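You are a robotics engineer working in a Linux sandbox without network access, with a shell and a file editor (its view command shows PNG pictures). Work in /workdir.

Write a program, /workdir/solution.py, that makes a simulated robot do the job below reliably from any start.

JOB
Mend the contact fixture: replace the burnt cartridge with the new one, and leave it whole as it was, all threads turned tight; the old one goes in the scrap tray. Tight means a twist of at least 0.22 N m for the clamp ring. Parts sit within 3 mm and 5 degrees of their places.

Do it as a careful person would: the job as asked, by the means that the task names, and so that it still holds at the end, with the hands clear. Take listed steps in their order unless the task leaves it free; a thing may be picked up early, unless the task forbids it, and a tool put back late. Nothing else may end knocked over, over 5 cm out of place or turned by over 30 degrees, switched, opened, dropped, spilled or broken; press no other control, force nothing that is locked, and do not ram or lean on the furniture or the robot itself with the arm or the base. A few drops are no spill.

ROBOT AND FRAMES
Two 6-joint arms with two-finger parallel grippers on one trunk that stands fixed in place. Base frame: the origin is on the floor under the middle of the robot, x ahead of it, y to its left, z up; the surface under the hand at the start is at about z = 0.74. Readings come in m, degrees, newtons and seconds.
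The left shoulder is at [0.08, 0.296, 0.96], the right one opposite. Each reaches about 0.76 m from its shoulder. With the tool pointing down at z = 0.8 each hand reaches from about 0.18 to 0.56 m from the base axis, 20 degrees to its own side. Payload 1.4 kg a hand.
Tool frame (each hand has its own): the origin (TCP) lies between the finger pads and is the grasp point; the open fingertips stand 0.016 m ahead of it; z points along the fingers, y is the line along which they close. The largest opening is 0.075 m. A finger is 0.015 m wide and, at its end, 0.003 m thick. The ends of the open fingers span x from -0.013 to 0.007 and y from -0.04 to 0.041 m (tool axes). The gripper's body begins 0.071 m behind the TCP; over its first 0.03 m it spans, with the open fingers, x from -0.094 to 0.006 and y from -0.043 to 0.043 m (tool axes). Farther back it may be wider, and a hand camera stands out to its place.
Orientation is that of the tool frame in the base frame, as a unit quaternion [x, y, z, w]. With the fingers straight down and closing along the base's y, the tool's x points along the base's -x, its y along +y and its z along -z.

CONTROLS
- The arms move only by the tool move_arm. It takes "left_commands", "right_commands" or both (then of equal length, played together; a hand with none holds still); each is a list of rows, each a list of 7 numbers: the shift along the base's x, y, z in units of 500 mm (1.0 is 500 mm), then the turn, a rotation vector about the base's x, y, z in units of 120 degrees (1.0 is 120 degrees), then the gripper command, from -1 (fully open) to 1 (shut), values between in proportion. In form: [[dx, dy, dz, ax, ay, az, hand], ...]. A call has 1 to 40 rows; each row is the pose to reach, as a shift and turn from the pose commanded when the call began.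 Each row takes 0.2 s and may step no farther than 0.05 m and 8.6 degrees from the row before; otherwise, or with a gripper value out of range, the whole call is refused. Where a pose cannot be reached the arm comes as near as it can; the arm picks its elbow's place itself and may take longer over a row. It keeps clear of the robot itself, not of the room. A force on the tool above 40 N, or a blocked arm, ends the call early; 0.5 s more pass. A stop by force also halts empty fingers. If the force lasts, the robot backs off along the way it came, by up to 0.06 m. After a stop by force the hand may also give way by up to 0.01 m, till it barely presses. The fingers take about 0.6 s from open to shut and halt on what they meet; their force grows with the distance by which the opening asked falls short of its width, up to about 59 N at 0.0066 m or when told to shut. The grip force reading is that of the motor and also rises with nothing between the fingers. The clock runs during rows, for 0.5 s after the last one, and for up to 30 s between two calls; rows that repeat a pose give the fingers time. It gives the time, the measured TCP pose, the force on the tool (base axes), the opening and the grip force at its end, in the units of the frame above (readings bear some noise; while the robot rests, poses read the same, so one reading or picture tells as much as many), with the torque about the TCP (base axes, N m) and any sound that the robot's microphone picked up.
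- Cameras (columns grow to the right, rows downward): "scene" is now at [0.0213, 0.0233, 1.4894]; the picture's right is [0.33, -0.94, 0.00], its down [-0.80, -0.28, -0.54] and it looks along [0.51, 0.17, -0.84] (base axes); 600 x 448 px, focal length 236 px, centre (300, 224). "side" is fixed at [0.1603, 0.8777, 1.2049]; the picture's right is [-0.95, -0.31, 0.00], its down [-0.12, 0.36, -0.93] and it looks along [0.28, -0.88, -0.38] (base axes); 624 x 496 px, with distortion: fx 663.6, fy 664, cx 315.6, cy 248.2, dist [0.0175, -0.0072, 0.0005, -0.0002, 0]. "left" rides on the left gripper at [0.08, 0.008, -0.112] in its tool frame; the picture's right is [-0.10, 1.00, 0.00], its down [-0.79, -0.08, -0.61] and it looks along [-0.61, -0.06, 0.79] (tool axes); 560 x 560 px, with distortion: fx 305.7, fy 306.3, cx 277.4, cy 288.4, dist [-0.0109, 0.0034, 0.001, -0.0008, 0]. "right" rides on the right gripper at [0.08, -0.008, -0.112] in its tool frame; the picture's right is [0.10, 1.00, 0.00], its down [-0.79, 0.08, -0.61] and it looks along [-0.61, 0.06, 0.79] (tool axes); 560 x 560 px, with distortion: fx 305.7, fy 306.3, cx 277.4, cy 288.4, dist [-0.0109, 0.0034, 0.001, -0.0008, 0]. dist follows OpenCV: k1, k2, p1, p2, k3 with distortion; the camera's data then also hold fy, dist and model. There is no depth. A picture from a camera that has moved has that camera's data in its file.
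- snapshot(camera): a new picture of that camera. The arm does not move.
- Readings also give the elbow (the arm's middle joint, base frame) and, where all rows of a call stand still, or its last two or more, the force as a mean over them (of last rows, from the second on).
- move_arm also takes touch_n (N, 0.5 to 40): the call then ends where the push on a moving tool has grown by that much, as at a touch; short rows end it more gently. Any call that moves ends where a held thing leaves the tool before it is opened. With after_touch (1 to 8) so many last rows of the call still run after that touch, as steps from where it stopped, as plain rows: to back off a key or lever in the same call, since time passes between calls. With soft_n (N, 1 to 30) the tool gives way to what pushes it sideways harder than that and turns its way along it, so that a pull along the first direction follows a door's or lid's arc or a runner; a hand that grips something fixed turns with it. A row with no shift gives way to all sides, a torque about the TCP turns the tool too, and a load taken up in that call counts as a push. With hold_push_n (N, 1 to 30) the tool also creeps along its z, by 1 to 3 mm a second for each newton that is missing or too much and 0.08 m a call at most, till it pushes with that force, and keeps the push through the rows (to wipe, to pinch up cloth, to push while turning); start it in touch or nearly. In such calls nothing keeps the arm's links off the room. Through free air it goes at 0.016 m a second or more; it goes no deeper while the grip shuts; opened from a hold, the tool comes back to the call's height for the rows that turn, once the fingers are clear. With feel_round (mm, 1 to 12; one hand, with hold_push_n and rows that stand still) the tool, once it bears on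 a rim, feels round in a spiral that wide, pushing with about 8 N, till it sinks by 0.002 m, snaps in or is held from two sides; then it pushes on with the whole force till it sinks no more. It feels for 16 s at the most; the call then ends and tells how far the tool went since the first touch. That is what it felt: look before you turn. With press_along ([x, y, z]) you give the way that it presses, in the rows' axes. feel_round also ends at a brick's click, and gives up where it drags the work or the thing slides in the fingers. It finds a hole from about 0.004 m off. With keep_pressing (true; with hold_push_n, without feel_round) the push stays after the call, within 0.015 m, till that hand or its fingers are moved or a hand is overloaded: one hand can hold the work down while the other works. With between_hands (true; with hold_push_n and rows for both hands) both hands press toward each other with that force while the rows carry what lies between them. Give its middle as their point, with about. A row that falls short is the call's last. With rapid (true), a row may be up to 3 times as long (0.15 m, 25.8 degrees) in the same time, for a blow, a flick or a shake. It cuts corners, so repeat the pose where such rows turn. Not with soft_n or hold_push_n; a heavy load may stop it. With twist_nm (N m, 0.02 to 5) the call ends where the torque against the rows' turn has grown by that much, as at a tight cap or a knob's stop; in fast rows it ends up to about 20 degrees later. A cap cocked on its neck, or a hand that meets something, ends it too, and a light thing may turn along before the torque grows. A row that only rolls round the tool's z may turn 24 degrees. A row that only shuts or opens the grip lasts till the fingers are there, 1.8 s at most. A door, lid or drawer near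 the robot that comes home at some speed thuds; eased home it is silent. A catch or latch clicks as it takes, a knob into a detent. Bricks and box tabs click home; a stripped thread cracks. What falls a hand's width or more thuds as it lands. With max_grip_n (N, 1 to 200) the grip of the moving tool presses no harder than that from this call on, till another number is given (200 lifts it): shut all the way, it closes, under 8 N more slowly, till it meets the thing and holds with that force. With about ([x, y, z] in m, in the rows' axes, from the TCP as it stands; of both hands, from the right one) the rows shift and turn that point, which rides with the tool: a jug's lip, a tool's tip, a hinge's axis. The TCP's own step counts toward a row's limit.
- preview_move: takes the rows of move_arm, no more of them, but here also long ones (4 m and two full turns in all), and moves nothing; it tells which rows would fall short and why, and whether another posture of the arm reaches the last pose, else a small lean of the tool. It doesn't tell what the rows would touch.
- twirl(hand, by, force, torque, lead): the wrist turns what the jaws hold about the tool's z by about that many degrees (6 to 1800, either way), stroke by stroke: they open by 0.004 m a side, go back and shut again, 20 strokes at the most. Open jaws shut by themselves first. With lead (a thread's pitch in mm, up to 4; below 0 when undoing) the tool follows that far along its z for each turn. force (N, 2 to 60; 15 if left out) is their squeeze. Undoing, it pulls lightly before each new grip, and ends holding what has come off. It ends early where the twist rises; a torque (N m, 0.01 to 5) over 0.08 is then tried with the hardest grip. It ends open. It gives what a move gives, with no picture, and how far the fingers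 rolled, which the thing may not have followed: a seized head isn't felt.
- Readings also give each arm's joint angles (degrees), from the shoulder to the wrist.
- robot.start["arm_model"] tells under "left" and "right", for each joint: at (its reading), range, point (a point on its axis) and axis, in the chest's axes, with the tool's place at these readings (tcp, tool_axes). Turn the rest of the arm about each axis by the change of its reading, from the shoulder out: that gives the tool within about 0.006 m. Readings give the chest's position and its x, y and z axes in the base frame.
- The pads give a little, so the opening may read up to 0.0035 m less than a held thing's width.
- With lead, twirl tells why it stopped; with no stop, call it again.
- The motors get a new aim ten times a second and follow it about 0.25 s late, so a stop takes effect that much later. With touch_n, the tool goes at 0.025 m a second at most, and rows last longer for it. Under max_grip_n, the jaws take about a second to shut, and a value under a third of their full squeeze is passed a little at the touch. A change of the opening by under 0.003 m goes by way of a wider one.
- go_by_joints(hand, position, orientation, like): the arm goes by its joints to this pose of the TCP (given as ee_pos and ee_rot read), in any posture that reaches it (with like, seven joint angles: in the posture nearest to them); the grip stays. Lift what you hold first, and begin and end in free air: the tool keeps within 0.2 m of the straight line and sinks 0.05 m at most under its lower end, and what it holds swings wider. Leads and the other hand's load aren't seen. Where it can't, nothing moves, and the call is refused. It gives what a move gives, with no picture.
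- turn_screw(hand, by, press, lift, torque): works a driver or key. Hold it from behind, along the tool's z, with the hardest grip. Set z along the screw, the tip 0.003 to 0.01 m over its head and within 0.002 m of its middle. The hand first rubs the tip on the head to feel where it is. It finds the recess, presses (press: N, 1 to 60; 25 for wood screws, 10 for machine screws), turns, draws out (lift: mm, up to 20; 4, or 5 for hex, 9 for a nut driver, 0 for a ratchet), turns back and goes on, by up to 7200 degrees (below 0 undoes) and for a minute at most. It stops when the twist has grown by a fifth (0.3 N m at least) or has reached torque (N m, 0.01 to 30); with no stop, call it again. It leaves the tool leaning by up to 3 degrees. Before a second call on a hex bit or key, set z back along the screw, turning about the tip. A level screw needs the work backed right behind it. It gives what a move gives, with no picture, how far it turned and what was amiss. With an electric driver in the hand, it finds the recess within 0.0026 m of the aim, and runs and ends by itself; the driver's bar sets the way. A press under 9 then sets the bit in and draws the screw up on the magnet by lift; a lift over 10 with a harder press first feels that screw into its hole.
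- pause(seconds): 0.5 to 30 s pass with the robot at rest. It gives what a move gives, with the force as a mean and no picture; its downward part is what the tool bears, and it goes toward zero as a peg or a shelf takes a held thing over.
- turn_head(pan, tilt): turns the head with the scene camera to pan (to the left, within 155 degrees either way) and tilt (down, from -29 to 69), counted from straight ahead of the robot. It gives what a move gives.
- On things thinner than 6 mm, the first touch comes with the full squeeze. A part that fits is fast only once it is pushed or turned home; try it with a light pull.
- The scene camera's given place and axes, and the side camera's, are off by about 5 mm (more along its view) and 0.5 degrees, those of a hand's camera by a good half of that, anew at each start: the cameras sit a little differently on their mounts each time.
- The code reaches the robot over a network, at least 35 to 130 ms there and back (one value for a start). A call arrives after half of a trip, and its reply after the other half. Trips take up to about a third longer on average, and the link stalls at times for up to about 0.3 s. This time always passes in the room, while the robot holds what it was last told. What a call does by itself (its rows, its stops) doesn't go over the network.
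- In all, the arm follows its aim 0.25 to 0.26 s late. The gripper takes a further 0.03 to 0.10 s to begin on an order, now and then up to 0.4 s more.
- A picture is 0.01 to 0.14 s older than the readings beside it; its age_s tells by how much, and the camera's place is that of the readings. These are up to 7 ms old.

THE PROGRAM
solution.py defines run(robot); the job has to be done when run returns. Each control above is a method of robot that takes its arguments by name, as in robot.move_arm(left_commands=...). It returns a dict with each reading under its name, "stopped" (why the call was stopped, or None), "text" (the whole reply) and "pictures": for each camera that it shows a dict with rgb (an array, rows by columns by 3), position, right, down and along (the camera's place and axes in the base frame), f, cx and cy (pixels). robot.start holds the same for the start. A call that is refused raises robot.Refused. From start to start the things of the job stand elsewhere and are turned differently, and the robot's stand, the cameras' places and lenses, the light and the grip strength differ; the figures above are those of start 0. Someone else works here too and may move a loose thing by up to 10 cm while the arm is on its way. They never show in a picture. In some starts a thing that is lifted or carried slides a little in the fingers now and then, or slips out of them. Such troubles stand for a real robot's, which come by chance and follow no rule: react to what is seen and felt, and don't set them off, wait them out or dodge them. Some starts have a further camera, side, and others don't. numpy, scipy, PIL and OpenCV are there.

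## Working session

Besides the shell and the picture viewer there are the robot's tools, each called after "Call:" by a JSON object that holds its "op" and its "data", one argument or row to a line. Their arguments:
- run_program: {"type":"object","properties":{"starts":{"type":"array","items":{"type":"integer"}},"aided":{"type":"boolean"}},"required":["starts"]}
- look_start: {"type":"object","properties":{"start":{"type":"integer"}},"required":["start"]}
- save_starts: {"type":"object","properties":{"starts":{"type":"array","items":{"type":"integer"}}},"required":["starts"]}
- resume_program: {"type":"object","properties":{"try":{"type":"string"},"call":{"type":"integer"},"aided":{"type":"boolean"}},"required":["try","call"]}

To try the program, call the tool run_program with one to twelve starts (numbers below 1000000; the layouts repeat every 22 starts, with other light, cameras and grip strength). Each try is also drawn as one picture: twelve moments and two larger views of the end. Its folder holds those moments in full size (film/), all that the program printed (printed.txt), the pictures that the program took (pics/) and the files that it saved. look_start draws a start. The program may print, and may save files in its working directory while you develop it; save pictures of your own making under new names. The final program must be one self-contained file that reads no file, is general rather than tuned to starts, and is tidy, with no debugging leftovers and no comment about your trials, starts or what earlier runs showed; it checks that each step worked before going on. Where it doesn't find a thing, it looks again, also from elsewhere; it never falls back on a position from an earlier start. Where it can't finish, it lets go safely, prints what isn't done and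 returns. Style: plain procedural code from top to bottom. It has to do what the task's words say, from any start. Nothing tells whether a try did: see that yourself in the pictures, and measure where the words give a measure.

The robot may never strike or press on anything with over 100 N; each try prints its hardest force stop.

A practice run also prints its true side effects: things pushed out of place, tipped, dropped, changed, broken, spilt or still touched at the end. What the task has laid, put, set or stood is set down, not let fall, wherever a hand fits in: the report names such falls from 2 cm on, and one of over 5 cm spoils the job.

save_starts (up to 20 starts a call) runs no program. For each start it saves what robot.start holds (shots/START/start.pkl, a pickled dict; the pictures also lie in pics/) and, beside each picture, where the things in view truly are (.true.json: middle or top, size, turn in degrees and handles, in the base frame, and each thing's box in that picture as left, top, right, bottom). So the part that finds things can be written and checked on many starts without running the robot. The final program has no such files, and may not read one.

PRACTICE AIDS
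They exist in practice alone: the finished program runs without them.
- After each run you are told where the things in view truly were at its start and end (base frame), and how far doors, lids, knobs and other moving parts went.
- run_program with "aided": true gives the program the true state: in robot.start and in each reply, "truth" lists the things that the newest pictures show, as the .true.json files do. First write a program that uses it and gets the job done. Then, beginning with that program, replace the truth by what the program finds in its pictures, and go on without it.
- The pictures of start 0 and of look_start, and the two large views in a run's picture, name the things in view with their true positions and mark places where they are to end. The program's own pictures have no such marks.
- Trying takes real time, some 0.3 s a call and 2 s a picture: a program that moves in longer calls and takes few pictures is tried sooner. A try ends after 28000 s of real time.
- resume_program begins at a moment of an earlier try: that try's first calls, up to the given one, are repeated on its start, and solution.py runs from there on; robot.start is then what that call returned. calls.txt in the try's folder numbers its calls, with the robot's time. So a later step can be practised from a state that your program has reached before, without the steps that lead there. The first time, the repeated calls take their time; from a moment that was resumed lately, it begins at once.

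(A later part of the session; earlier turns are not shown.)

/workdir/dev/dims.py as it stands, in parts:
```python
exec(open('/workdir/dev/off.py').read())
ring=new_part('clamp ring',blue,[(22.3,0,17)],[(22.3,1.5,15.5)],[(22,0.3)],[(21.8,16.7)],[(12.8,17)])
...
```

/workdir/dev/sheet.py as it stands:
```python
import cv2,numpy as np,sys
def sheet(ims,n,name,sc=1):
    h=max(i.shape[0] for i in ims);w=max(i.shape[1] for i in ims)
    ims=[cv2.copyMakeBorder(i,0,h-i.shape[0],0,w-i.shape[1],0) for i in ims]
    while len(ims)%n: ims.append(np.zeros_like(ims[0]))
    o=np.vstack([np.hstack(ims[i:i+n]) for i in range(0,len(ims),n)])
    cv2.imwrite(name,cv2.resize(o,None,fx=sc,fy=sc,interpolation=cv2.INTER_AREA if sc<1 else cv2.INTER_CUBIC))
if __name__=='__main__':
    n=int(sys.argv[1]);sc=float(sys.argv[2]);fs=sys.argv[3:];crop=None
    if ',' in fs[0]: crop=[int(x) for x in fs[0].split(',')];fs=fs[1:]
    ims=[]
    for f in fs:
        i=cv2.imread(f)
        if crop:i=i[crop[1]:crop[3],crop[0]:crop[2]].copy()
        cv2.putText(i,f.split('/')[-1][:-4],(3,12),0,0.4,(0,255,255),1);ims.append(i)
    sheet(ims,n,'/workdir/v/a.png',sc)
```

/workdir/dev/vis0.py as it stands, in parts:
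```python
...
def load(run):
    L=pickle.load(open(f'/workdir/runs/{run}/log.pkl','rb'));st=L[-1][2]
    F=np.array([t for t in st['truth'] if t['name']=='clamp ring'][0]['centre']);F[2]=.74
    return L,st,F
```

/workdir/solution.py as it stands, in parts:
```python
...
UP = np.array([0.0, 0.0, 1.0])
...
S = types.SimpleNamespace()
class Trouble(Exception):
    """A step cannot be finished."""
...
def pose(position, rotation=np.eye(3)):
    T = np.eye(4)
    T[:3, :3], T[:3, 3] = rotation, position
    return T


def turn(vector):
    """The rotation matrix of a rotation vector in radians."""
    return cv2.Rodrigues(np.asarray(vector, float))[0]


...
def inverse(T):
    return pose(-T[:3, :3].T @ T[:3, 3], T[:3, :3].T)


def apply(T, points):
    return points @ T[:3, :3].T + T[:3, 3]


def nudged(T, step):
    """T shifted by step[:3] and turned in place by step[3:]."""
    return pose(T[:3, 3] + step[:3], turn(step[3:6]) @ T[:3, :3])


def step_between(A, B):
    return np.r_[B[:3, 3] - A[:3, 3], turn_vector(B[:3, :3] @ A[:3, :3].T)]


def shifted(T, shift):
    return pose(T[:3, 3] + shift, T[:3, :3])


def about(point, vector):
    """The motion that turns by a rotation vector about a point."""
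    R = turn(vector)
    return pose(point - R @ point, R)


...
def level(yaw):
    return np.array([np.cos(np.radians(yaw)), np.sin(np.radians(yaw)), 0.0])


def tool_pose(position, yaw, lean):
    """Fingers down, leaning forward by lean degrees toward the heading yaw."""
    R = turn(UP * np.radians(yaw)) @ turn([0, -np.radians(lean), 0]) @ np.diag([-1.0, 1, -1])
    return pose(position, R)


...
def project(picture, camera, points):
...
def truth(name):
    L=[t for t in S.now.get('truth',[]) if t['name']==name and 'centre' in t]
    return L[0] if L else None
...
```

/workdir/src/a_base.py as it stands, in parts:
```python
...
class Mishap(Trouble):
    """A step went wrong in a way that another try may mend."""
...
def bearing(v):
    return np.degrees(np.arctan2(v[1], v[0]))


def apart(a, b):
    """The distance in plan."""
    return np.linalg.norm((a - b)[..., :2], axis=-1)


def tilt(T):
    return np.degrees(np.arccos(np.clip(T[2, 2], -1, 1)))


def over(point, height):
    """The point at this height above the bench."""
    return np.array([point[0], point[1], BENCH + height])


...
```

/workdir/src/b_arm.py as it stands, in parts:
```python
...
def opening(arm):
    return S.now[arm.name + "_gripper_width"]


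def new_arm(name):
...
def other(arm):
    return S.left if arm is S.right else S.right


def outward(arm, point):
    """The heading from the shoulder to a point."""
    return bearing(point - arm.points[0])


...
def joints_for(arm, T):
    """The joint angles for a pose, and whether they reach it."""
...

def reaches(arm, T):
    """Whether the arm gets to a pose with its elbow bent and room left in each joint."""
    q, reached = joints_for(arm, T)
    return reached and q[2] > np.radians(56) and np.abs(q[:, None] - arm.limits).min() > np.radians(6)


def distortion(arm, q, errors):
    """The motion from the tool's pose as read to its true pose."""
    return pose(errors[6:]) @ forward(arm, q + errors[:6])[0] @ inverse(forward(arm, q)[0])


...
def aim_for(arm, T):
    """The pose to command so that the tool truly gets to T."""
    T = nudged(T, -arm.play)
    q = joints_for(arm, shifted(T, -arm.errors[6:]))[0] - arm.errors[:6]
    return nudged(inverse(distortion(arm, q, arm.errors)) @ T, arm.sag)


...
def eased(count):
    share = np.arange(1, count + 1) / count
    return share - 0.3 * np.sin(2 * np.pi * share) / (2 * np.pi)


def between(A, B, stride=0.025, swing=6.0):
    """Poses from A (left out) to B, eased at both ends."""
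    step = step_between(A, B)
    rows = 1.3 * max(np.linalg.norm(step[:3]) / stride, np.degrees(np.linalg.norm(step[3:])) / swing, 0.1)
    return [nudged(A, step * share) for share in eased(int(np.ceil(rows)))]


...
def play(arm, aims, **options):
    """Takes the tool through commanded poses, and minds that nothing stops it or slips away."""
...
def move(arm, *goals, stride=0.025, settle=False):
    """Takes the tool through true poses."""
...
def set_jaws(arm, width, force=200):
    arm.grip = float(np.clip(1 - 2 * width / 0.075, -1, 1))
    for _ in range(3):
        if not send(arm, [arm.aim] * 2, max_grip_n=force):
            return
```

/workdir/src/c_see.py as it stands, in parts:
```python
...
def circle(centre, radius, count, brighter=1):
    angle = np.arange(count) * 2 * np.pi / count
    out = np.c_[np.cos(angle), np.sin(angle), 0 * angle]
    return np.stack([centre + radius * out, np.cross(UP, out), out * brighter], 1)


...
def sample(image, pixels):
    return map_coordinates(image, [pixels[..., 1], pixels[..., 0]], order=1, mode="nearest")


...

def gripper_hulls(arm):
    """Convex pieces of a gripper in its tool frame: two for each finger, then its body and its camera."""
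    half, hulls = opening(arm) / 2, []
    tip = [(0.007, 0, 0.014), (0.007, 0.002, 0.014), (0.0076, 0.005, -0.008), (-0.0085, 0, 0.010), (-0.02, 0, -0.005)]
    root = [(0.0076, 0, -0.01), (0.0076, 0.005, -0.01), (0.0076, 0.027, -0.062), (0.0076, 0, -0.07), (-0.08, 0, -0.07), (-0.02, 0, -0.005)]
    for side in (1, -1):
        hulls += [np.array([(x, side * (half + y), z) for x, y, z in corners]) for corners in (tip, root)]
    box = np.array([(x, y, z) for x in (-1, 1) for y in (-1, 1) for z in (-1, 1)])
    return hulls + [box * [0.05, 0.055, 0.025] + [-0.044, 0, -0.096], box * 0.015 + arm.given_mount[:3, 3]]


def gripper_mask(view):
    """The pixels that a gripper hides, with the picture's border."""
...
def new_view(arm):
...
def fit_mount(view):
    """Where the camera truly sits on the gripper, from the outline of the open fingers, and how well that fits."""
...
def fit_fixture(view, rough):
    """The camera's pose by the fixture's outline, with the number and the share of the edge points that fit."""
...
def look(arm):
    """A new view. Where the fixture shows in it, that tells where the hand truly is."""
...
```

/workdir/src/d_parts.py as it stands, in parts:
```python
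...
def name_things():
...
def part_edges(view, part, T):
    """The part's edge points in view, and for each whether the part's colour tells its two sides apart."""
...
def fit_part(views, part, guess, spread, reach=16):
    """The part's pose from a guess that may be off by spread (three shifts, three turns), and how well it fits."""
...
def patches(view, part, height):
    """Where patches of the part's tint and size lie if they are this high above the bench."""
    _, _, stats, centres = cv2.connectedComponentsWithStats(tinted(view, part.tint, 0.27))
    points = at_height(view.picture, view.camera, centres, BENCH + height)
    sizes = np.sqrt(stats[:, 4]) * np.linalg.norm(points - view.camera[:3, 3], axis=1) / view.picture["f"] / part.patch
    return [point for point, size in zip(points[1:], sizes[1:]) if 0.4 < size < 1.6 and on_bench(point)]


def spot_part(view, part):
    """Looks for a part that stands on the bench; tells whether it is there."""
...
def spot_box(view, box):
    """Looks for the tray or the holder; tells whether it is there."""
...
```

```bash
cd /workdir; python - <<'E'
s=open('src/b_arm.py').read()
i=s.index('def reaches');j=s.index('def distortion')
s=s[:i]+'''def strain(arm, T):
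    """How hard a pose is for the arm: 0 with the elbow well bent, endless where it is out of reach."""
    q, reached = joints_for(arm, T)
    elbow = np.degrees(q[2])
    return max(65 - elbow, 0) if reached and elbow > 35 and np.abs(q[:, None] - arm.limits).min() > 0.1 else np.inf


'''+s[j:]
open('src/b_arm.py','w').write(s)
s=open('src/c_see.py').read()
s=s.replace('def gripper_hulls(arm):','def gripper_hulls(arm, width=None):').replace('half, hulls = opening(arm) / 2, []','half, hulls = (width or opening(arm)) / 2, []')
open('src/c_see.py','w').write(s)
E
cat > src/e_move.py <<'E'


# ---------------------------------------------------------------- moving among the things

def room(points, without=None):
    """The least gap between some points and the bench or anything known to stand on it."""
    things = [(S.fix, (0.076, 0.096), 0, 0.009), (S.fix, (0.044, 0.044), 0, 0.033), (S.fix, (0, 0), 0.017, 0.05)]
    things += [(box.place, box.size, 0, box.height) for box in (S.tray, S.holder) if box.place is not None]
    for part in S.parts:
        if part is not without and part.place is not None:
            things += [(part.place, (0, 0), radius, high) for radius, _, high in part.solids]
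    gap = points[:, 2].min() - BENCH
    for T, size, radius, top in things:
        local = apply(inverse(T), points)
        beside = np.linalg.norm(np.maximum(np.abs(local[:, :2]) - np.array(size) / 2, 0), axis=1) - radius
        gap = min(gap, np.maximum(beside, local[:, 2] - top).min())
    return gap


def gripper_points(arm, width=None):
    hulls = gripper_hulls(arm, width)
    return np.vstack(hulls + [(hull + np.roll(hull, 1, 0)) / 2 for hull in hulls])


def travel(arm, goal, settle=False):
    """Takes the tool to a goal, no higher over the things on its way than it has to."""
    points = gripper_points(arm)
    if arm.held:
        points = np.vstack([points, apply(arm.in_hand, np.vstack([circle(0, arm.held.radius, 12)[:, 0], [0, 0, 0]]))])
    for height in np.arange(min(arm.pose[2, 3], goal[2, 3]), BENCH + 0.3, 0.006):
        A, B = (shifted(T, UP * max(height - T[2, 3], 0)) for T in (arm.pose, goal))
        if room(np.vstack([apply(T, points) for T in [A] + between(A, B, 0.012)]), arm.held) > 0.016:
            break
    corners = [A] * int(A[2, 3] > arm.pose[2, 3] + 0.001) + [B] * int(B[2, 3] > goal[2, 3] + 0.001)
    move(arm, *corners, goal, stride=0.018 if arm.held else 0.03, settle=settle)


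def glide(arm, goal):
    """Straight to a goal in short moves, each of which makes up for what the arm trailed before."""
    start, way, lag = arm.pose, step_between(arm.pose, goal), np.zeros(6)
    count = int(np.ceil(np.linalg.norm(way[:3]) / 0.007))
    for number in range(1, count + 1):
        target = nudged(start, way * number / count)
        move(arm, nudged(target, lag), stride=0.006)
        dev_note("glide", arm, target)  #D
        lag = np.clip(lag + 0.6 * step_between(arm.pose, target), -0.007, 0.007)


def bear_down(arm, farthest):
    """Lowers the tool till what it holds bears lightly on something."""
    lowest = arm.pose[2, 3] - farthest
    while arm.pose[2, 3] > lowest:
        before = arm.reading[2, 3]
        play(arm, between(arm.aim, shifted(arm.aim, -0.004 * UP), 0.003))
        if arm.reading[2, 3] - arm.aim[2, 3] > 0.008 and before - arm.reading[2, 3] < 0.001:
            return
    raise Mishap(f"the {arm.held.name} found nothing to stand on")


def go_home(arm):
    travel(arm, tool_pose([0.3, arm.side * 0.3, BENCH + 0.21], -arm.side * 15, 15))


def go_watch(arm):
    """Puts a hand where its camera sees the fixture from the side."""
    heading = outward(arm, S.fix[:3, 3])
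    travel(arm, tool_pose(over(S.fix[:3, 3] - 0.15 * level(heading), 0.14), heading, 35))


def grasp_pose(part, heading, lean, place=None):
    point = apply(part.place if place is None else place, UP * part.grasp)
    return tool_pose(point - 0.004 * level(heading), heading, lean)


def carrying_pose(arm, point):
    """The tool's pose that has the held part upright with its foot at a point."""
    T = pose(point) @ inverse(arm.in_hand)
    return about(point, UP * np.radians(outward(arm, point) + 90 - bearing(T[:3, 1]))) @ T


def choose_grip(part, goal, arms):
    """The hand, heading and lean with which a part is best taken from where it is to a goal."""
    options = []
    for arm in arms:
        fingers = gripper_points(arm, part.width + 0.03)
        for lean in (22, 27, 32, 38, 44, 50):
            there = grasp_pose(part, outward(arm, goal), lean, pose(goal))
            cost = lean + max(strain(arm, there), strain(arm, shifted(there, 0.04 * UP))) + 20 * apart(goal, arm.points[0])
            for swing in (0, 20, -20, 40, -40, 60, -60) if cost < np.inf else ():
                heading = outward(arm, part.place[:3, 3]) + swing
                T = grasp_pose(part, heading, lean)
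                sight = np.linspace(apply(part.place, UP * 0.008), (T @ arm.mount)[:3, 3], 20)
                effort = max(strain(arm, T), strain(arm, shifted(T, 0.05 * UP))) + 0.1 * abs(swing)
                risk = 3000 * max(0.012 - room(apply(T, fingers), part), 0) + 8 * (room(sight, part) < 0.004)
                options.append((cost + effort + risk, arm, heading, lean))
    if not options or min(option[0] for option in options) == np.inf:
        raise Trouble(f"the {part.name} is out of reach")
    return min(options, key=lambda option: option[0])[1:]


def free_spot(arm, part):
    """A clear place on the bench in front of the fixture."""
    centre, options = S.fix[:3, 3], []
    others = [thing.place[:3, 3] for thing in S.parts if thing.place is not None and not thing.seated and thing is not part]
    for distance in (0.11, 0.13, 0.15, 0.18):
        for swing in range(-100, 101, 10):
            heading = outward(arm, centre) + swing
            point = over(centre - distance * level(heading), 0)
            if point[0] > 0.3 and point[0] < centre[0] - 0.04 and apart(point, arm.points[0]) > 0.3:
                gap = room(np.vstack([point + 0.017 * UP + [0, 0, 1e-9]]), part)
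                near = min([apart(point, place) for place in others] + [1])
                boxes = min([apart(point, box.place[:3, 3]) - box.size[1] / 2 for box in (S.tray, S.holder) if box.place is not None] + [1])
                options.append((distance + 0.0005 * abs(swing) + 5 * max(0.095 - near, 0) + 5 * max(0.075 - boxes, 0), tuple(point)))
    return np.array(min(options)[1])
E
cat > src/f_job.py <<'E'


# ---------------------------------------------------------------- getting to know the scene

def calibrate_camera(arm):
    """Finds how a hand's camera sits, with the open fingers in front of the plain mat."""
    set_jaws(arm, 0.075)
    fits = []
    for x, y, heading in ((0.27, 0.29, 20), (0.25, 0.24, -10), (0.26, 0.33, 40)):
        move(arm, tool_pose([x, arm.side * y, BENCH + 0.17], arm.side * heading, -3))
        fits.append(fit_mount(new_view(arm)))
        dev_log("mount", arm.name, mm(step_between(arm.given_mount, fits[-1][0])), fits[-1][1])  #D
        if fits[-1][1] > 0.88:
            break
    arm.mount = max(fits, key=lambda fit: fit[1])[0]


def lookouts(arm):
    """Poses from which a hand's camera overlooks the bench."""
    return [tool_pose([x, arm.side * y, BENCH + height], arm.side * heading, lean) for x, y, height, heading, lean in
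            ((0.32, 0.18, 0.27, 0, 16), (0.38, 0.27, 0.25, -25, 24), (0.27, 0.2, 0.25, 0, 3), (0.36, 0.32, 0.24, 15, 18))]


def mat_colour(view):
    grid = np.stack(np.meshgrid(np.arange(0.33, 0.56, 0.01), np.arange(-0.35, 0.35, 0.01), BENCH), -1).reshape(-1, 3)
    pixels = project(view.picture, view.camera, grid)
    x, y = np.round(pixels[sample(view.mask, pixels) < 0.1]).astype(int).T
    colours = view.rgb[y, x]
    return np.median(colours[colours.sum(1) > np.percentile(colours.sum(1), 40)], 0)


def seat(part, height=None):
    part.place, part.seated = pose(over(S.fix[:3, 3], part.seat if height is None else height)), True


def set_fixture(point, yaw):
    S.fix = pose(over(point, 0), turn(UP * np.radians(yaw)))
    for part in (S.old, S.barrel, S.ring):
        seat(part)


def spot_fixture(view):
    """Looks for the fixture under anything of the clamp ring's blue; tells whether it is there."""
    for point in patches(view, S.ring, 0.052):
        for yaw in (0, 20, -20, 40, -40, 60, -60, 80, -80):
            set_fixture(point, yaw)
            camera, count, share = fit_fixture(view, True)
            dev_log("fixture?", point, yaw, count, round(share, 2))  #D
            if count >= 80 and share > 0.7:
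                found = view.camera @ inverse(camera) @ S.fix
                set_fixture(found[:3, 3], bearing(found[:3, 0]))
                return True
    return False


def find_fixture():
    for left, right in zip(lookouts(S.left), lookouts(S.right)):
        move(S.left, left)
        move(S.right, right)
        views = [new_view(S.left), new_view(S.right)]
        for view in views:
            view.arm.white = mat_colour(view)
        if any(spot_fixture(view) for view in views):
            return
    raise Trouble("the fixture is not to be seen")


def calibrate_arm(arm):
    """Learns how a hand's readings err, by looking at the fixture from several sides."""
    go_home(other(arm))
    centre = S.fix[:3, 3]
    swings = (0, 45, -45) if arm is S.worker else (0, 25, -25)
    for swing, back, height in [(0, 0.11, 0.18)] + [(swing, 0.035, 0.15) for swing in swings]:
        heading = outward(arm, centre) + swing
        poses = [tool_pose(over(centre - back * level(heading), height), heading, lean) for lean in (22, 30, 38, 46)]
        move(arm, min(poses, key=lambda T: strain(arm, T)))
        look(arm)
    if len(arm.sightings) < 3:
        raise Trouble(f"the {arm.name} hand's camera does not make out the fixture")


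def spot(view, thing):
    return spot_box(view, thing) if thing is S.tray or thing is S.holder else spot_part(view, thing)


def search(thing):
    """Looks for a loose thing from one lookout after the other."""
    for number in range(4):
        for arm in (S.left, S.right):
            if not arm.held:
                travel(arm, lookouts(arm)[number])
                if spot(look(arm), thing):
                    return
    raise Trouble(f"the {thing.name} is not to be seen")


def survey():
    for arm in (S.left, S.right):
        calibrate_camera(arm)
    find_fixture()
    S.worker = min(S.right, S.left, key=lambda arm: apart(S.fix[:3, 3], arm.points[0]))
    for arm in (S.left, S.right):
        view = look(arm)
        for thing in (S.tray, S.holder, S.new):
            spot(view, thing)
    for thing in (S.tray, S.new):
        if thing.place is None:
            search(thing)
    calibrate_arm(other(S.worker))
    calibrate_arm(S.worker)


# ---------------------------------------------------------------- taking and putting down

def see_again(arm, part):
    """Makes sure that a part on the bench is still where it was taken to be."""
    view, before = look(arm), part.place[:3, 3]
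    if not part.seated and not (spot_part(view, part) and apart(before, part.place[:3, 3]) < 0.015):
        raise Mishap(f"the {part.name} is not where it was")


def reach_round(arm, part, heading, lean):
    """Brings the open fingers round a part."""
    set_jaws(arm, part.width + 0.028)
    clear = max(top_of_stack() if part.seated else 0, part.place[2, 3] + part.height) + 0.035
    goal = grasp_pose(part, heading, lean)
    travel(arm, shifted(goal, UP * (clear - goal[2, 3])))
    see_again(arm, part)
    move(arm, shifted(grasp_pose(part, heading, lean), UP * (clear - 0.012 - goal[2, 3])), stride=0.015)
    for _ in range(4):
        move(arm, grasp_pose(part, heading, lean), stride=0.012, settle=True)
        see_again(arm, part)
        dev_note("reach", arm, grasp_pose(part, heading, lean))  #D
        if np.abs(step_between(arm.pose, grasp_pose(part, heading, lean))[:3]).max() < 0.0017:
            break


def top_of_stack():
    return max([BENCH + 0.05] + [part.place[2, 3] + part.height for part in S.parts if part.seated])


def grip(arm, part, force=25):
    set_jaws(arm, 0, force)
    if not -0.004 < opening(arm) - part.width < 0.002:
        raise Mishap(f"the fingers missed the {part.name}")


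def take(arm, part):
    """Notes that the fingers hold a part, in the middle between them."""
    arm.held, arm.in_hand, part.seated = part, inverse(arm.pose) @ part.place, False
    arm.in_hand[1, 3] -= apply(arm.in_hand, UP * part.grasp)[1]


def let_go(arm):
    """Takes the push off, opens the fingers and lifts them clear."""
    part = arm.held
    play(arm, between(arm.aim, arm.reading, 0.004))
    arm.held, arm.sag = None, np.zeros(6)
    set_jaws(arm, part.width + 0.028)
    top = max(part.place[2, 3] + part.height, top_of_stack() if apart(part.place[:3, 3], S.fix[:3, 3]) < 0.03 else 0)
    move(arm, shifted(arm.pose, UP * (top + 0.04 - arm.pose[2, 3])), stride=0.015)


def lift_off(arm, part):
    """Lifts a gripped part straight off the fixture."""
    take(arm, part)
    glide(arm, shifted(arm.pose, UP * (top_of_stack() + 0.004 - part.place[2, 3])))
    look(arm)


def set_down(arm, point):
    part = arm.held
    travel(arm, carrying_pose(arm, point + 0.02 * UP))
    move(arm, carrying_pose(arm, point + 0.006 * UP), stride=0.006)
    bear_down(arm, 0.025)
    dev_note("down", arm, carrying_pose(arm, point))  #D
    let_go(arm)
    part.place = pose([*part.place[:2, 3], point[2]])


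def pick_up(part, goal):
    """Picks a part up from the bench, to take it to a goal; gives the hand that has it."""
    arm, heading, lean = choose_grip(part, goal, (S.left, S.right))
    dev_log("grip", part.name, arm.name, round(heading - outward(arm, part.place[:3, 3])), lean)  #D
    go_home(other(arm))
    reach_round(arm, part, heading, lean)
    grip(arm, part)
    take(arm, part)
    move(arm, shifted(arm.pose, 0.025 * UP), stride=0.008)
    return arm


# ---------------------------------------------------------------- the ring

def ring_pose(arm, swing):
    return grasp_pose(S.ring, outward(arm, S.fix[:3, 3]) + swing, 24)


def sweep(arm, start, end, pull=0.0, **options):
    """Swings the tool about the fixture's axis, aiming higher than the ring by pull."""
    count = int(np.ceil(abs(end - start) / 6.3))
    goals = [shifted(ring_pose(arm, start + (end - start) * share), UP * pull * min(1, 6 * share)) for share in eased(count)]
    aims = [aim_for(arm, goal) for goal in goals]
    play(arm, between(arm.aim, aims[0], 0.01, 8) + aims[1:], **options)


def unscrew_ring():
    arm, ring = S.worker, S.ring
    reach_round(arm, ring, outward(arm, S.fix[:3, 3]) - 60, 24)
    for _ in range(20):
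        grip(arm, ring)
        sweep(arm, -60, 60)
        seat(ring, ring.place[2, 3] - BENCH + 0.0005)
        before = arm.pose[2, 3]
        move(arm, shifted(ring_pose(arm, 60), 0.015 * UP), stride=0.006)
        dev_log("stroke rise", round(1000 * (arm.pose[2, 3] - before), 1), st(arm))  #D
        if arm.pose[2, 3] - before > 0.005:
            ring.place = shifted(ring.place, UP * (arm.pose[2, 3] - before))
            return
        move(arm, ring_pose(arm, 60), stride=0.01)
        set_jaws(arm, ring.width + 0.022)
        sweep(arm, 60, -60)
    raise Trouble("the clamp ring does not come loose")


def take_ring_off():
    unscrew_ring()
    look(S.worker)
    lift_off(S.worker, S.ring)
    set_down(S.worker, free_spot(S.worker, S.ring))
    see_again(S.worker, S.ring)


def take_barrel_off():
    arm = S.worker
    reach_round(arm, S.barrel, outward(arm, S.fix[:3, 3]), 24)
    grip(arm, S.barrel)
    look(arm)
    lift_off(arm, S.barrel)
    set_down(arm, free_spot(arm, S.barrel))
    see_again(arm, S.barrel)


def scrap_old():
    arm, heading, lean = choose_grip(S.old, S.tray.place[:3, 3], (S.left, S.right))
    dev_log("grip old", arm.name, round(heading - outward(arm, S.fix[:3, 3])), lean)  #D
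    go_home(other(arm))
    reach_round(arm, S.old, heading, lean)
    grip(arm, S.old)
    look(arm)
    lift_off(arm, S.old)
    travel(arm, carrying_pose(arm, over(S.tray.place[:3, 3], 0.045)))
    spot_box(look(arm), S.tray)
    set_down(arm, over(S.tray.place[:3, 3], S.tray.floor))
    look(arm)


# ---------------------------------------------------------------- putting parts onto the fixture

def measure_held(arm):
    """Finds how the part sits in the fingers, from both hands' cameras."""
    part, views = arm.held, [look(arm), look(other(arm))]
    fit, share = fit_part(views, part, part.place, [0.004] * 3 + [0.05] * 3)
    dev_part(views, part, fit, share, "held")  #D
    if share > 0.5:
        arm.in_hand = inverse(arm.pose) @ fit
        part.place = fit


def line_up(arm, point):
    part = arm.held
    for _ in range(5):
        move(arm, carrying_pose(arm, point), stride=0.008, settle=True)
        look(arm)
        dev_note("line", arm, carrying_pose(arm, point))  #D
        if apart(part.place[:3, 3], point) < 0.0008:
            break


def bring(part):
    arm = pick_up(part, over(S.fix[:3, 3], top_of_stack() - BENCH))
    hover = over(S.fix[:3, 3], top_of_stack() - BENCH + 0.008)
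    travel(arm, carrying_pose(arm, hover), settle=True)
    go_watch(other(arm))
    measure_held(arm)
    line_up(arm, hover)
    measure_held(arm)
    return arm


def begin(robot):
    S.robot, S.now = robot, dict(robot.start)
    S.left, S.right = new_arm("left"), new_arm("right")
    name_things()
E
cat > dev/dbg.py <<'E'


# ---- development only
import pickle as _pk, copy as _cp
np.set_printoptions(precision=3,suppress=True,linewidth=200)
D=types.SimpleNamespace(out=None,calls=0,n=0,truth={},keep=True)
def dev_log(*a):
    if D.out is None:D.out=open('out.txt','w')
    print(f"[{S.now.get('time_s',0):.0f}s c{D.calls}]",*a,file=D.out,flush=True)
log=dev_log
def mm(step): return np.r_[step[:3]*1e3,np.degrees(step[3:])].round(1)
def st(arm): return f"w {opening(arm)*1e3:.1f} g {S.now[arm.name+'_grip_force']} F {S.now[arm.name+'_wrist_force']} T {S.now[arm.name+'_torque']} off {mm(step_between(arm.aim,arm.reading))}"
def _truth(r):
    for t in r.get('truth',[]) or []:
        if 'centre' in t:D.truth[t['name']]=t
def tr(*names): return [(n[:6],t['centre'],t['yaw'],t['tilt']) for n in names for t in [D.truth.get(n)] if t]
def dev_sent(arm,aims,options,r):
    D.calls+=1;D.last=r
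    if r['stopped']:log('STOP',arm.name,r['stopped'],st(arm))
    for line in r['text'].split('\n'):
        if any(w in line.lower() for w in('sound','hear','thud','click','crack','short','could not','microphone')):log('TEXT',line[:250])
def dev_snapped(r):
    D.calls+=1;_truth(r)
def dev_look(view,camera,count,share):
    log('look',view.arm.name,f'k{D.n+1}',count,round(share,2),mm(step_between(view.arm.pose,camera@inverse(view.arm.mount))))
def _state():
    return {a:b for a,b in vars(S).items() if a not in('robot','now')},{a:b for a,b in S.now.items() if a not in('pictures','arm_model')}
class _P(_pk.Pickler):
    def persistent_id(self,o): return o.__name__ if isinstance(o,types.FunctionType) and o.__name__ in('blue','brass','red','dark') else None
class _U(_pk.Unpickler):
    def persistent_load(self,n): return globals()[n]
def dev_keep(view):
    D.n+=1;view.n=D.n
    if D.keep:
        with open(f'k{D.n:03d}.pkl','wb') as f:_P(f).dump((_state(),{a:b for a,b in vars(view).items() if a not in('rgb','mask')},D.truth))
def dev_off(part,T):
    t=D.truth.get(part.name)
    if not t or not hasattr(D,'fix'):return ''
    return f"err {((apply(T,UP*part.height/2)-S.fix[:3,3])-(np.array(t['centre'])-D.fix)).round(4)*1e3} tilt {tilt(T):.1f}/{t['tilt']}"
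def dev_part(view,part,fit,share,tag):
    log('  ',tag,part.name,round(share,2),(fit[:3,3]-S.fix[:3,3]).round(4)*1e3,dev_off(part,fit),'chg' if part.place is not None else '',mm(step_between(part.place,fit)) if part.place is not None else '')
def dev_box(box,middle,excess):
    t=D.truth.get(box.name)
    log('  ',box.name,np.round(middle,3),'excess',excess,'err',(np.array(middle)-S.fix[:2,3]-(np.array(t['centre'])-D.fix)[:2]).round(4)*1e3 if t and hasattr(D,'fix') else '')
def dev_note(tag,arm,target):
    log('  ',tag,mm(step_between(target,arm.pose)),st(arm))
def dev_begin():
    _truth(S.now)
    if 'clamp ring' in D.truth:D.fix=np.array(D.truth['clamp ring']['centre'])*[1,1,0]+UP*.74
def ckpt(name):
    with open(f'ck_{name}.pkl','wb') as f:_P(f).dump((_state(),{a:b for a,b in vars(D).items() if a not in('out','last')}))
    log('CKPT',name,D.calls)
def restore(robot,path):
    (s,now),d=_U(open(path,'rb')).load();vars(S).update(s);S.now=now;S.robot=robot;vars(D).update(d)
E
cat > dev/mk.sh <<'E'
#!/bin/bash
cd /workdir; cat src/[a-f]_*.py dev/dbg.py - > solution.py; python -c "import ast;ast.parse(open('/workdir/solution.py').read())"
E
cat > dev/off.py <<'E'
import glob,pickle,sys
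sys.path.insert(0,'/workdir/dev')
from sheet import sheet
for f in sorted(glob.glob('/workdir/src/[a-f]_*.py'))+['/workdir/dev/dbg.py']:exec(compile(open(f).read(),f,'exec'))
D.out=sys.stdout;D.keep=False
def loadk(run,n):
    (s,now),v,t=_U(open(f'/workdir/runs/{run}/k{n:03d}.pkl','rb')).load();vars(S).update(s);S.now=now;D.truth=t
    view=types.SimpleNamespace(**v);view.rgb=cv2.GaussianBlur(view.picture["rgb"].astype(np.float32),(0,0),.6);view.mask=gripper_mask(view)
    fresh={p.name:p for p in S.parts};keep=dict(vars(S));name_things()
    for p in S.parts:vars(fresh[p.name]).update({a:b for a,b in vars(p).items() if a not in('place','seated')})
    vars(S).update(keep)
    if 'FIX' in globals():D.fix=FIX[run]
    return view
def gam(rgb,g=.7):return np.ascontiguousarray(((rgb[...,::-1]/255.)**g*255).astype(np.uint8))
def overlay(view,part,T,half=60,sc=4):
    p,cam=view.picture,view.camera
    e,c=part_edges(view,part,T);u=project(p,cam,e[:,0]);m=np.clip(project(p,cam,apply(T,UP*part.height/2)).astype(int)-half,0,560-2*half)
    im=cv2.resize(gam(p['rgb'][m[1]:m[1]+2*half,m[0]:m[0]+2*half]),None,fx=sc,fy=sc,interpolation=cv2.INTER_CUBIC)
    for x,cc in zip(u,c):cv2.circle(im,tuple(np.round((x-m+.5)*sc-.5).astype(int)),1,(0,255,0) if cc else (255,0,255),-1)
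    return im
E
cat > dev/ks.py <<'E'
# ks.py cols scale x0,y0,x1,y1 run n n n ...   (a new run name may come between numbers)
exec(open('/workdir/dev/off.py').read())
n=int(sys.argv[1]);sc=float(sys.argv[2]);c=[int(x) for x in sys.argv[3].split(',')];ims=[]
for a in sys.argv[4:]:
    if not a.isdigit():run=a;continue
    v=loadk(run,int(a));i=gam(v.picture['rgb'][c[1]:c[3],c[0]:c[2]],.75);cv2.putText(i,f'{run[4:]} {a} {v.arm.name}',(2,10),0,.4,(0,255,255));ims.append(i)
sheet(ims,n,'/workdir/v/a.png',sc)
E
dev/mk.sh <<'E'
def run(robot):
    begin(robot);dev_begin()
    try:
        survey();ckpt('survey')
        take_ring_off();ckpt('ring')
        take_barrel_off();ckpt('barrel')
        scrap_old();ckpt('old')
        bring(S.new);ckpt('new')
    except Trouble as e:log('TROUBLE',e);print(e)
E
```

```text
(no output)
```

Call:
{"op": "run_program", "data": {
  "starts": [2],
  "aided": true
}}

```text
start 2: the program ran to its end; ended at 260 s after 141 calls; force stops 0; side effects: none; picture: runs/011_start2/film.png
truly, at the start (base frame, m): new cartridge middle [0.388, -0.041, 0.76], turned -151.0 degrees; guide barrel middle [0.48, 0.0, 0.814], turned -90.0 degrees; clamp ring middle [0.48, 0.0, 0.79], turned -90.0 degrees; scrap tray top [0.49, 0.2, 0.744], turned -90.0 degrees; scrap tray middle [0.49, 0.2, 0.754], turned -90.0 degrees; spares holder middle [0.49, -0.18, 0.749], turned -90.0 degrees
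truly, at the end (base frame, m): new cartridge middle [0.388, -0.041, 0.76], turned -151.0 degrees; guide barrel middle [0.372, -0.145, 0.764], turned -100.0 degrees; clamp ring middle [0.393, 0.06, 0.749], turned -136.0 degrees; burnt cartridge middle [0.48, 0.0, 0.794], turned -90.0 degrees; scrap tray top [0.49, 0.2, 0.744], turned -90.0 degrees; spares holder middle [0.49, -0.18, 0.749], turned -90.0 degrees; scrap tray middle [0.49, 0.2, 0.754], turned -90.0 degrees; leaflet middle [0.855, -0.013, 0.873], turned -88.0 degrees
the fingers missed the burnt cartridge
```

```bash
cd /workdir; cut -c1-190 runs/011_start2/out.txt | grep -v glide
```

```text
[4s c3] mount left [-1.1 -1.4  2.3  0.1  0.2  0. ] 0.9736842105263158
[8s c6] mount right [ 1.6 -0.3 -5.6  0.2  0.1 -0.1] 0.9736842105263158
[13s c10] fixture? [ 0.488 -0.039  0.792] 0 149 0.97
[13s c11] look left k1 147 0.96 [  5.1 -17.5  -5.2   3.9   1.2   0.1]
[13s c11]    scrap tray [0.5   0.168] excess [0.01  0.002] err [10.2  1.1]
[13s c11]    spares holder [ 0.483 -0.203] excess [ 0.001 -0.016] err [-6.9 10.6]
[13s c11]    spot new cartridge 0.52 [-93.  -38.6  -0. ] err [-1.   2.4  0.5] tilt 0.1/0  
[13s c12] look right k2 154 1.0 [ -6.9 -28.4   0.5   0.1   0.1  -2.4]
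[13s c12]    scrap tray [0.502 0.173] excess [0.009 0.014] err [11.9  6.7]
[13s c12]    spares holder [ 0.483 -0.214] excess [-0.001 -0.006] err [-7.  -0.4]
[13s c12]    spot new cartridge 0.95 [-92.8 -38.1  -0.1] err [-0.9  2.9  0.4] tilt 0.2/0  
[18s c15] look left k3 148 0.98 [ 1.6 -2.   2.8  0.7  0.6  0.3]
[20s c17] look left k4 144 0.96 [ 0.6 -1.1  0.7  0.1  0.3 -0. ]
[22s c19] look left k5 162 0.99 [-0.  -0.8 -1.4 -0.1  0.1 -0.3]
[25s c21] look left k6 129 0.87 [-1.3 -1.4  1.4  0.2  0.2 -0.2]
[32s c24] look right k7 152 1.0 [-0.2 -2.2 -3.1 -0.1  0.1  0.2]
[34s c26] look right k8 135 0.89 [-0.6  0.  -0.6 -0.   0.1 -0.1]
[37s c28] look right k9 116 0.96 [-1.1  1.7 -0.1 -0.1 -0.1  0.1]
[42s c30] look right k10 170 1.0 [ 1.7 -1.8 -0.7 -0.1 -0.1 -0.1]
[42s c30] CKPT survey 30
[45s c33] look right k11 151 0.97 [-1.   2.3 -0.   0.   0.1  0.2]
[50s c36] look right k12 145 0.94 [ 1.6 -1.6  0.6  0.1  0.1 -0.1]
[50s c36]    reach [ 1.4 -1.1  0.7  0.1  0.  -0.1] w 75.0 g 0.1 F [-0.1, -0.2, -0.6] T [0.03, 0.0, 0.0] off [-0.2  0.5  0.1  0.  -0.   0. ]
[59s c39] stroke rise 1.3 w 44.5 g 21.9 F [-2.7, -1.0, -6.4] T [0.05, -0.06, -0.09] off [  0.4   1.3 -14.    0.2  -0.2   0.1]
[75s c45] stroke rise 1.4 w 44.2 g 23.4 F [-2.9, 0.1, -7.0] T [0.04, -0.24, -0.02] off [  0.6   0.9 -13.9  -0.1  -0.1   0.1]
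[91s c51] stroke rise 0.7 w 44.5 g 22.6 F [-1.7, -1.1, -7.3] T [-0.02, -0.07, -0.1] off [  0.4  -0.  -14.3  -0.4  -0.3  -0.1]
[106s c57] stroke rise 1.3 w 44.5 g 22.0 F [-3.4, -1.3, -7.4] T [0.0, 0.02, 0.0] off [  0.4   1.  -13.6  -0.2  -0.1   0.2]
[122s c63] stroke rise 1.6 w 44.0 g 23.4 F [1.1, 0.8, -5.6] T [-0.01, -0.05, -0.1] off [  1.4   0.6 -12.1  -0.3  -0.3  -0.1]
[138s c69] stroke rise 1.3 w 44.5 g 21.5 F [-2.8, -1.1, -5.7] T [0.05, -0.08, -0.06] off [  0.3   0.7 -12.7   0.1  -0.4   0.1]
[153s c75] stroke rise 1.0 w 44.5 g 22.2 F [-1.6, -0.9, -7.9] T [0.02, -0.05, -0.07] off [  0.6   0.3 -14.8  -0.2  -0.2  -0. ]
[169s c81] stroke rise 0.7 w 44.2 g 22.9 F [-1.6, -0.1, -7.0] T [-0.01, 0.39, -0.04] off [  0.6  -0.4 -13.9  -0.3  -0.3  -0.4]
[184s c87] stroke rise 7.6 w 44.5 g 22.0 F [-1.4, -0.2, -1.0] T [0.0, 0.0, 0.03] off [-0.4 -0.3 -7.4 -0.4  0.1  0. ]
[184s c88] look right k13 116 0.98 [-1.   0.2 -0.2 -0.2  0.2 -0. ]
[192s c96] look right k14 126 0.98 [-0.4  0.8  0.1 -0.1  0.1  0.2]
[201s c101]    down [ 0.2 -0.4  2.1 -0.1  0.2  0.3] w 44.5 g 21.9 F [-0.6, -1.6, 4.6] T [-0.12, -0.07, -0.04] off [ 0.2 -0.   8.3  0.   0.1  0.3]
[205s c105] look right k15 121 0.92 [ 0.5 -2.1 -0.9 -0.2 -0.  -0. ]
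[205s c105]    spot clamp ring 0.75 [-86.   62.5   0.4] err [ 1.   2.5 -0.1] tilt 0.1/0 chg [ 1.  -4.2  0.4 -0.1  0.  -0. ]
[205s c105] CKPT ring 105
[209s c108] look right k16 149 0.96 [-1.2  1.7  1.5  0.3 -0.1 -0. ]
[214s c111] look right k17 126 0.83 [ 0.7 -2.1 -0.  -0.   0.1 -0.2]
[214s c111]    reach [ 0.4 -2.1 -0.6  0.1  0.1 -0.3] w 51.5 g 0.0 F [2.4, 2.8, -0.4] T [-0.02, 0.03, 0.01] off [-0.3 -0.  -0.6  0.1  0.  -0.1]
[218s c113] look right k18 126 0.83 [ 0.2 -0.2  0.1  0.2  0.   0.1]
[218s c113]    reach [ 0.3 -0.3  1.4 -0.   0.1  0.2] w 51.5 g 0.1 F [3.6, 2.8, -0.9] T [0.0, 0.08, 0.02] off [ 0.  -0.2  1.  -0.1 -0.  -0. ]
[220s c115] look right k19 124 0.82 [ 0.3 -0.4 -0.1  0.2  0.   0.1]
[226s c121] look right k20 130 0.84 [-0.6 -0.  -0.9 -0.  -0.1  0. ]
[237s c127]    down [-3.1 -1.  -1.7 -0.5  0.4  0.1] w 23.7 g 21.3 F [-3.4, -1.8, 8.5] T [0.04, 0.12, 0.04] off [-2.6 -1.5  8.9 -0.4  0.3  0. ]
[241s c131] look right k21 88 0.96 [ 2.5  1.9  0.4 -0.2 -0.2  0. ]
[241s c131]    spot guide barrel 1.0 [-111.4 -141.7   -0.1] err [-3.5  3.2 -0.1] tilt 0.3/0 chg [ 1.5  2.5 -0.1  0.1 -0.3 -0. ]
[241s c131]    spot guide barrel 0.44 [-38.1  88.5  -0.1] err [ 69.8 233.5  -0.1] tilt 0.1/0 chg [ 74.7 232.7  -0.1  -0.   -0.1   0. ]
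[241s c131] CKPT barrel 131
[241s c131] grip old left 0 27
[250s c135] look left k22 146 0.97 [ 1.4  1.5 -1.6 -0.1 -0.   0.3]
[255s c138] look left k23 142 0.99 [-0.1  0.1  0.3 -0.   0.1 -0.1]
[255s c138]    reach [-0.7 -0.9  2.1  0.   0.2 -0.3] w 44.0 g 0.1 F [-0.2, 0.1, -0.2] T [-0.01, 0.05, 0.01] off [-0.6 -0.9  1.8  0.   0.1 -0.2]
[258s c140] look left k24 142 0.99 [ 0.3 -0.1 -0.5  0.1  0.  -0. ]
[258s c140]    reach [ 0.2 -0.7 -0.8 -0.  -0.2  0.1] w 44.0 g 0.1 F [0.4, 0.2, 0.7] T [0.04, 0.0, -0.01] off [ 0.3 -0.3  0.9 -0.1 -0.1  0. ]
[260s c141] TROUBLE the fingers missed the burnt cartridge
```

```bash
cd /workdir; tail -5 runs/011_start2/calls.txt | cut -c1-400; ls runs/011_start2/film; python dev/ks.py 4 0.7 0,0,560,560 011_start2 1 2 12 14 15 19 21 24
```

```text
137 254.8 s move_arm
138 255.0 s snapshot
139 258.1 s move_arm
140 258.3 s snapshot
141 260.0 s move_arm
00_0s.png
01_18s.png
02_32s.png
03_58s.png
04_82s.png
05_105s.png
06_121s.png
07_145s.png
08_176s.png
09_209s.png
10_233s.png
11_260s.png
```

View /workdir/v/a.png

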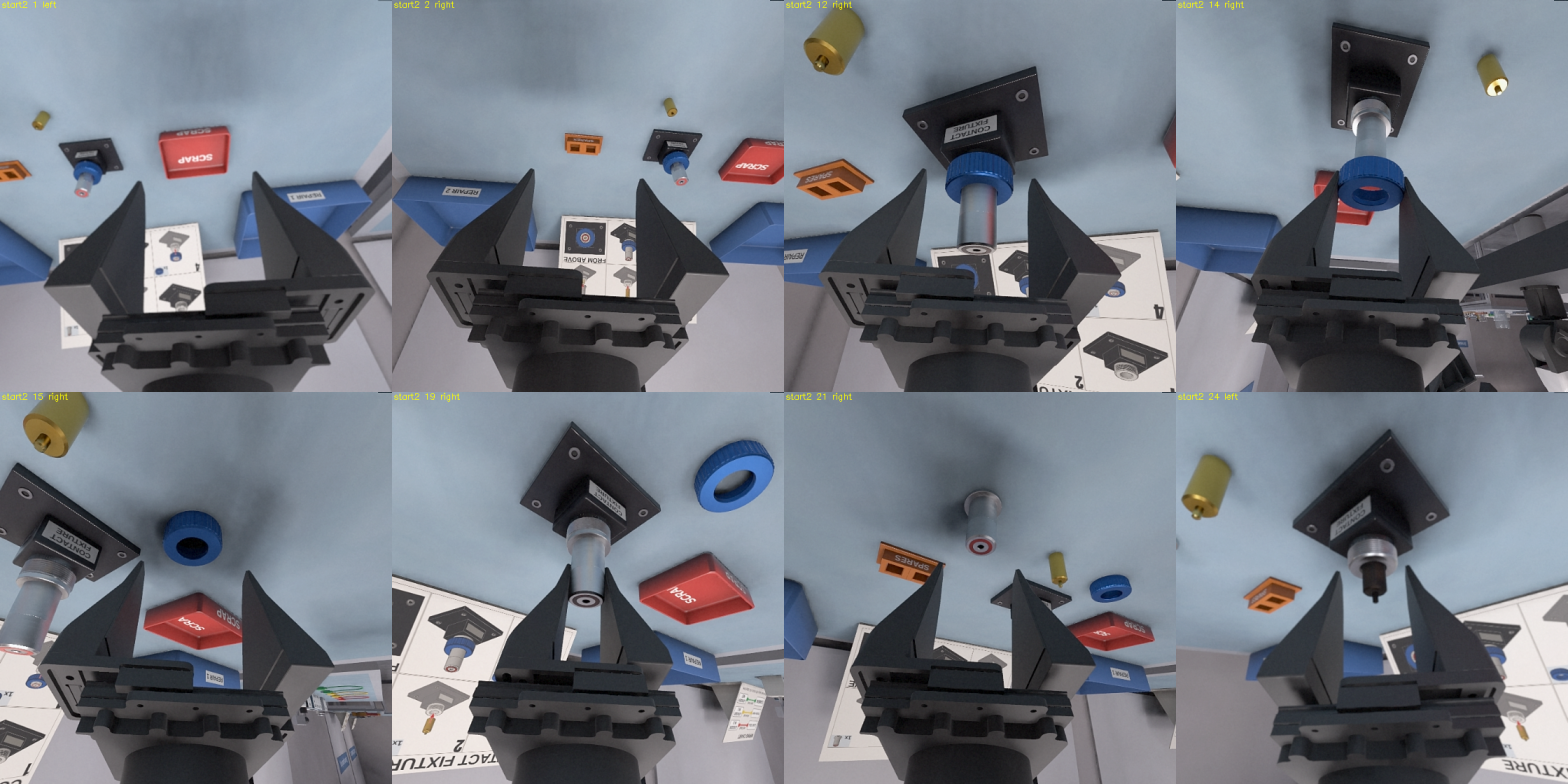

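View /workdir/runs/011_start2/film.png

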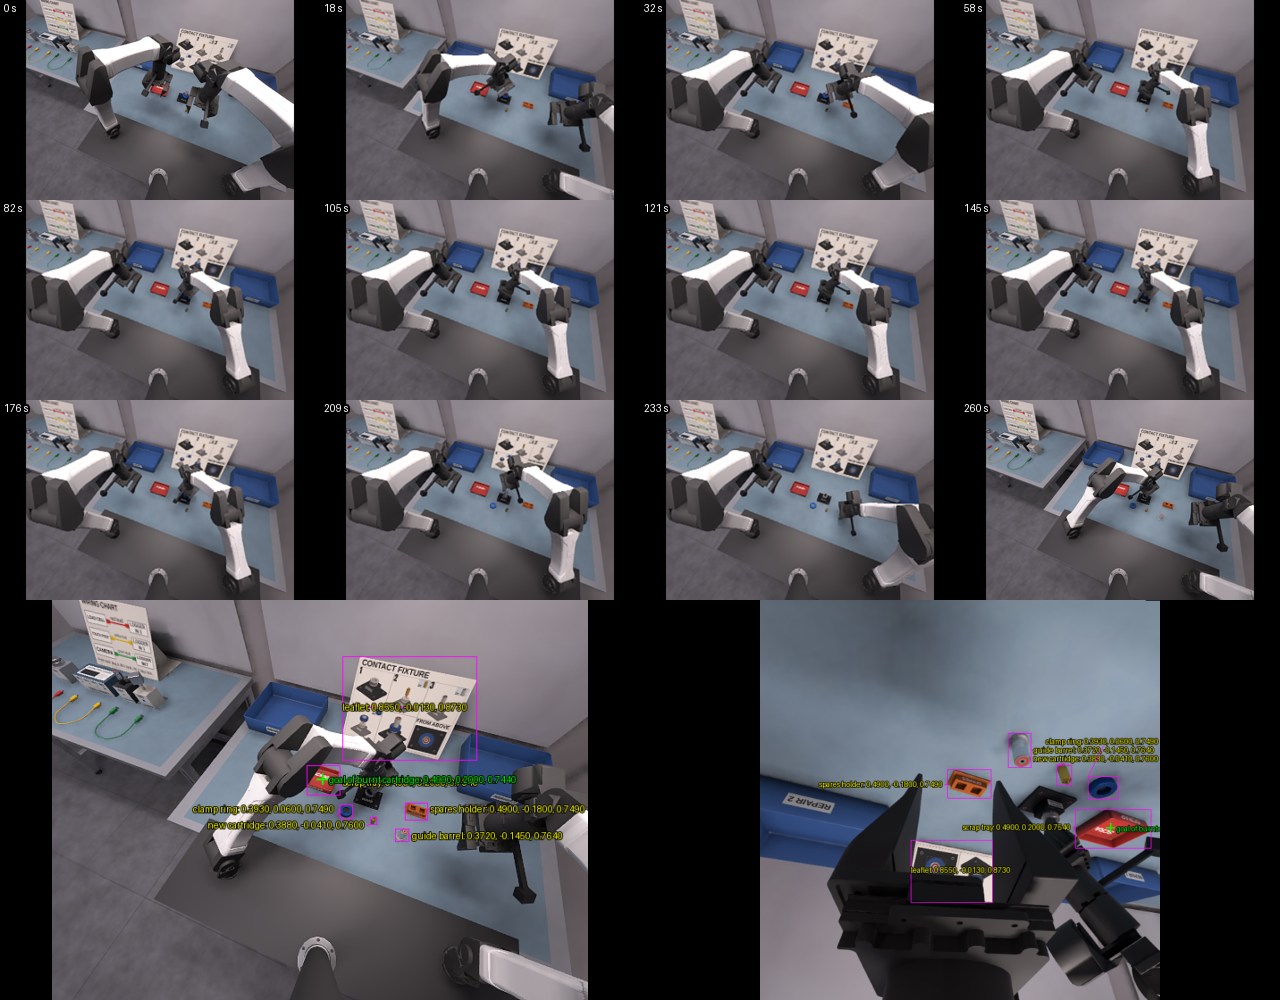

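```bash
cd /workdir; python - <<'E'
s=open('src/f_job.py').read()
s=s.replace('''    set_jaws(arm, 0, force)
''','''    set_jaws(arm, 0, force)
    dev_log("gripped", part.name, st(arm))  #D
''')
open('src/f_job.py','w').write(s)
E
dev/mk.sh <<'E'
def run(robot):
    restore(robot,'/workdir/runs/011_start2/ck_barrel.pkl')
    try:
        scrap_old();ckpt('old')
        bring(S.new);ckpt('new')
    except Trouble as e:
        log('TROUBLE',e);print(e)
        for i in range(3):set_jaws(S.left,0,25);log(st(S.left));look(S.left)
E
```

```text
(no output)
```

Call:
{"op": "resume_program", "data": {
  "try": "runs/011_start2",
  "call": 131,
  "aided": true
}}

```text
start 2: the program ran to its end; ended at 312 s after 45 calls; force stops 0; side effects: contact new is still touched; picture: runs/012_start2/film.png
truly, at the start (base frame, m): new cartridge middle [0.388, -0.041, 0.76], turned -151.0 degrees; guide barrel middle [0.48, 0.0, 0.814], turned -90.0 degrees; clamp ring middle [0.48, 0.0, 0.79], turned -90.0 degrees; scrap tray top [0.49, 0.2, 0.744], turned -90.0 degrees; scrap tray middle [0.49, 0.2, 0.754], turned -90.0 degrees; spares holder middle [0.49, -0.18, 0.749], turned -90.0 degrees
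truly, at the end (base frame, m): new cartridge middle [0.48, 0.001, 0.82], turned -154.0 degrees; guide barrel middle [0.372, -0.145, 0.764], turned -100.0 degrees; clamp ring middle [0.393, 0.06, 0.749], turned -136.0 degrees; burnt cartridge middle [0.502, 0.198, 0.764], turned -68.0 degrees; scrap tray top [0.49, 0.2, 0.744], turned -90.0 degrees; spares holder middle [0.49, -0.18, 0.749], turned -90.0 degrees; scrap tray middle [0.49, 0.2, 0.754], turned -90.0 degrees; leaflet middle [0.855, -0.013, 0.873], turned -88.0 degrees
```

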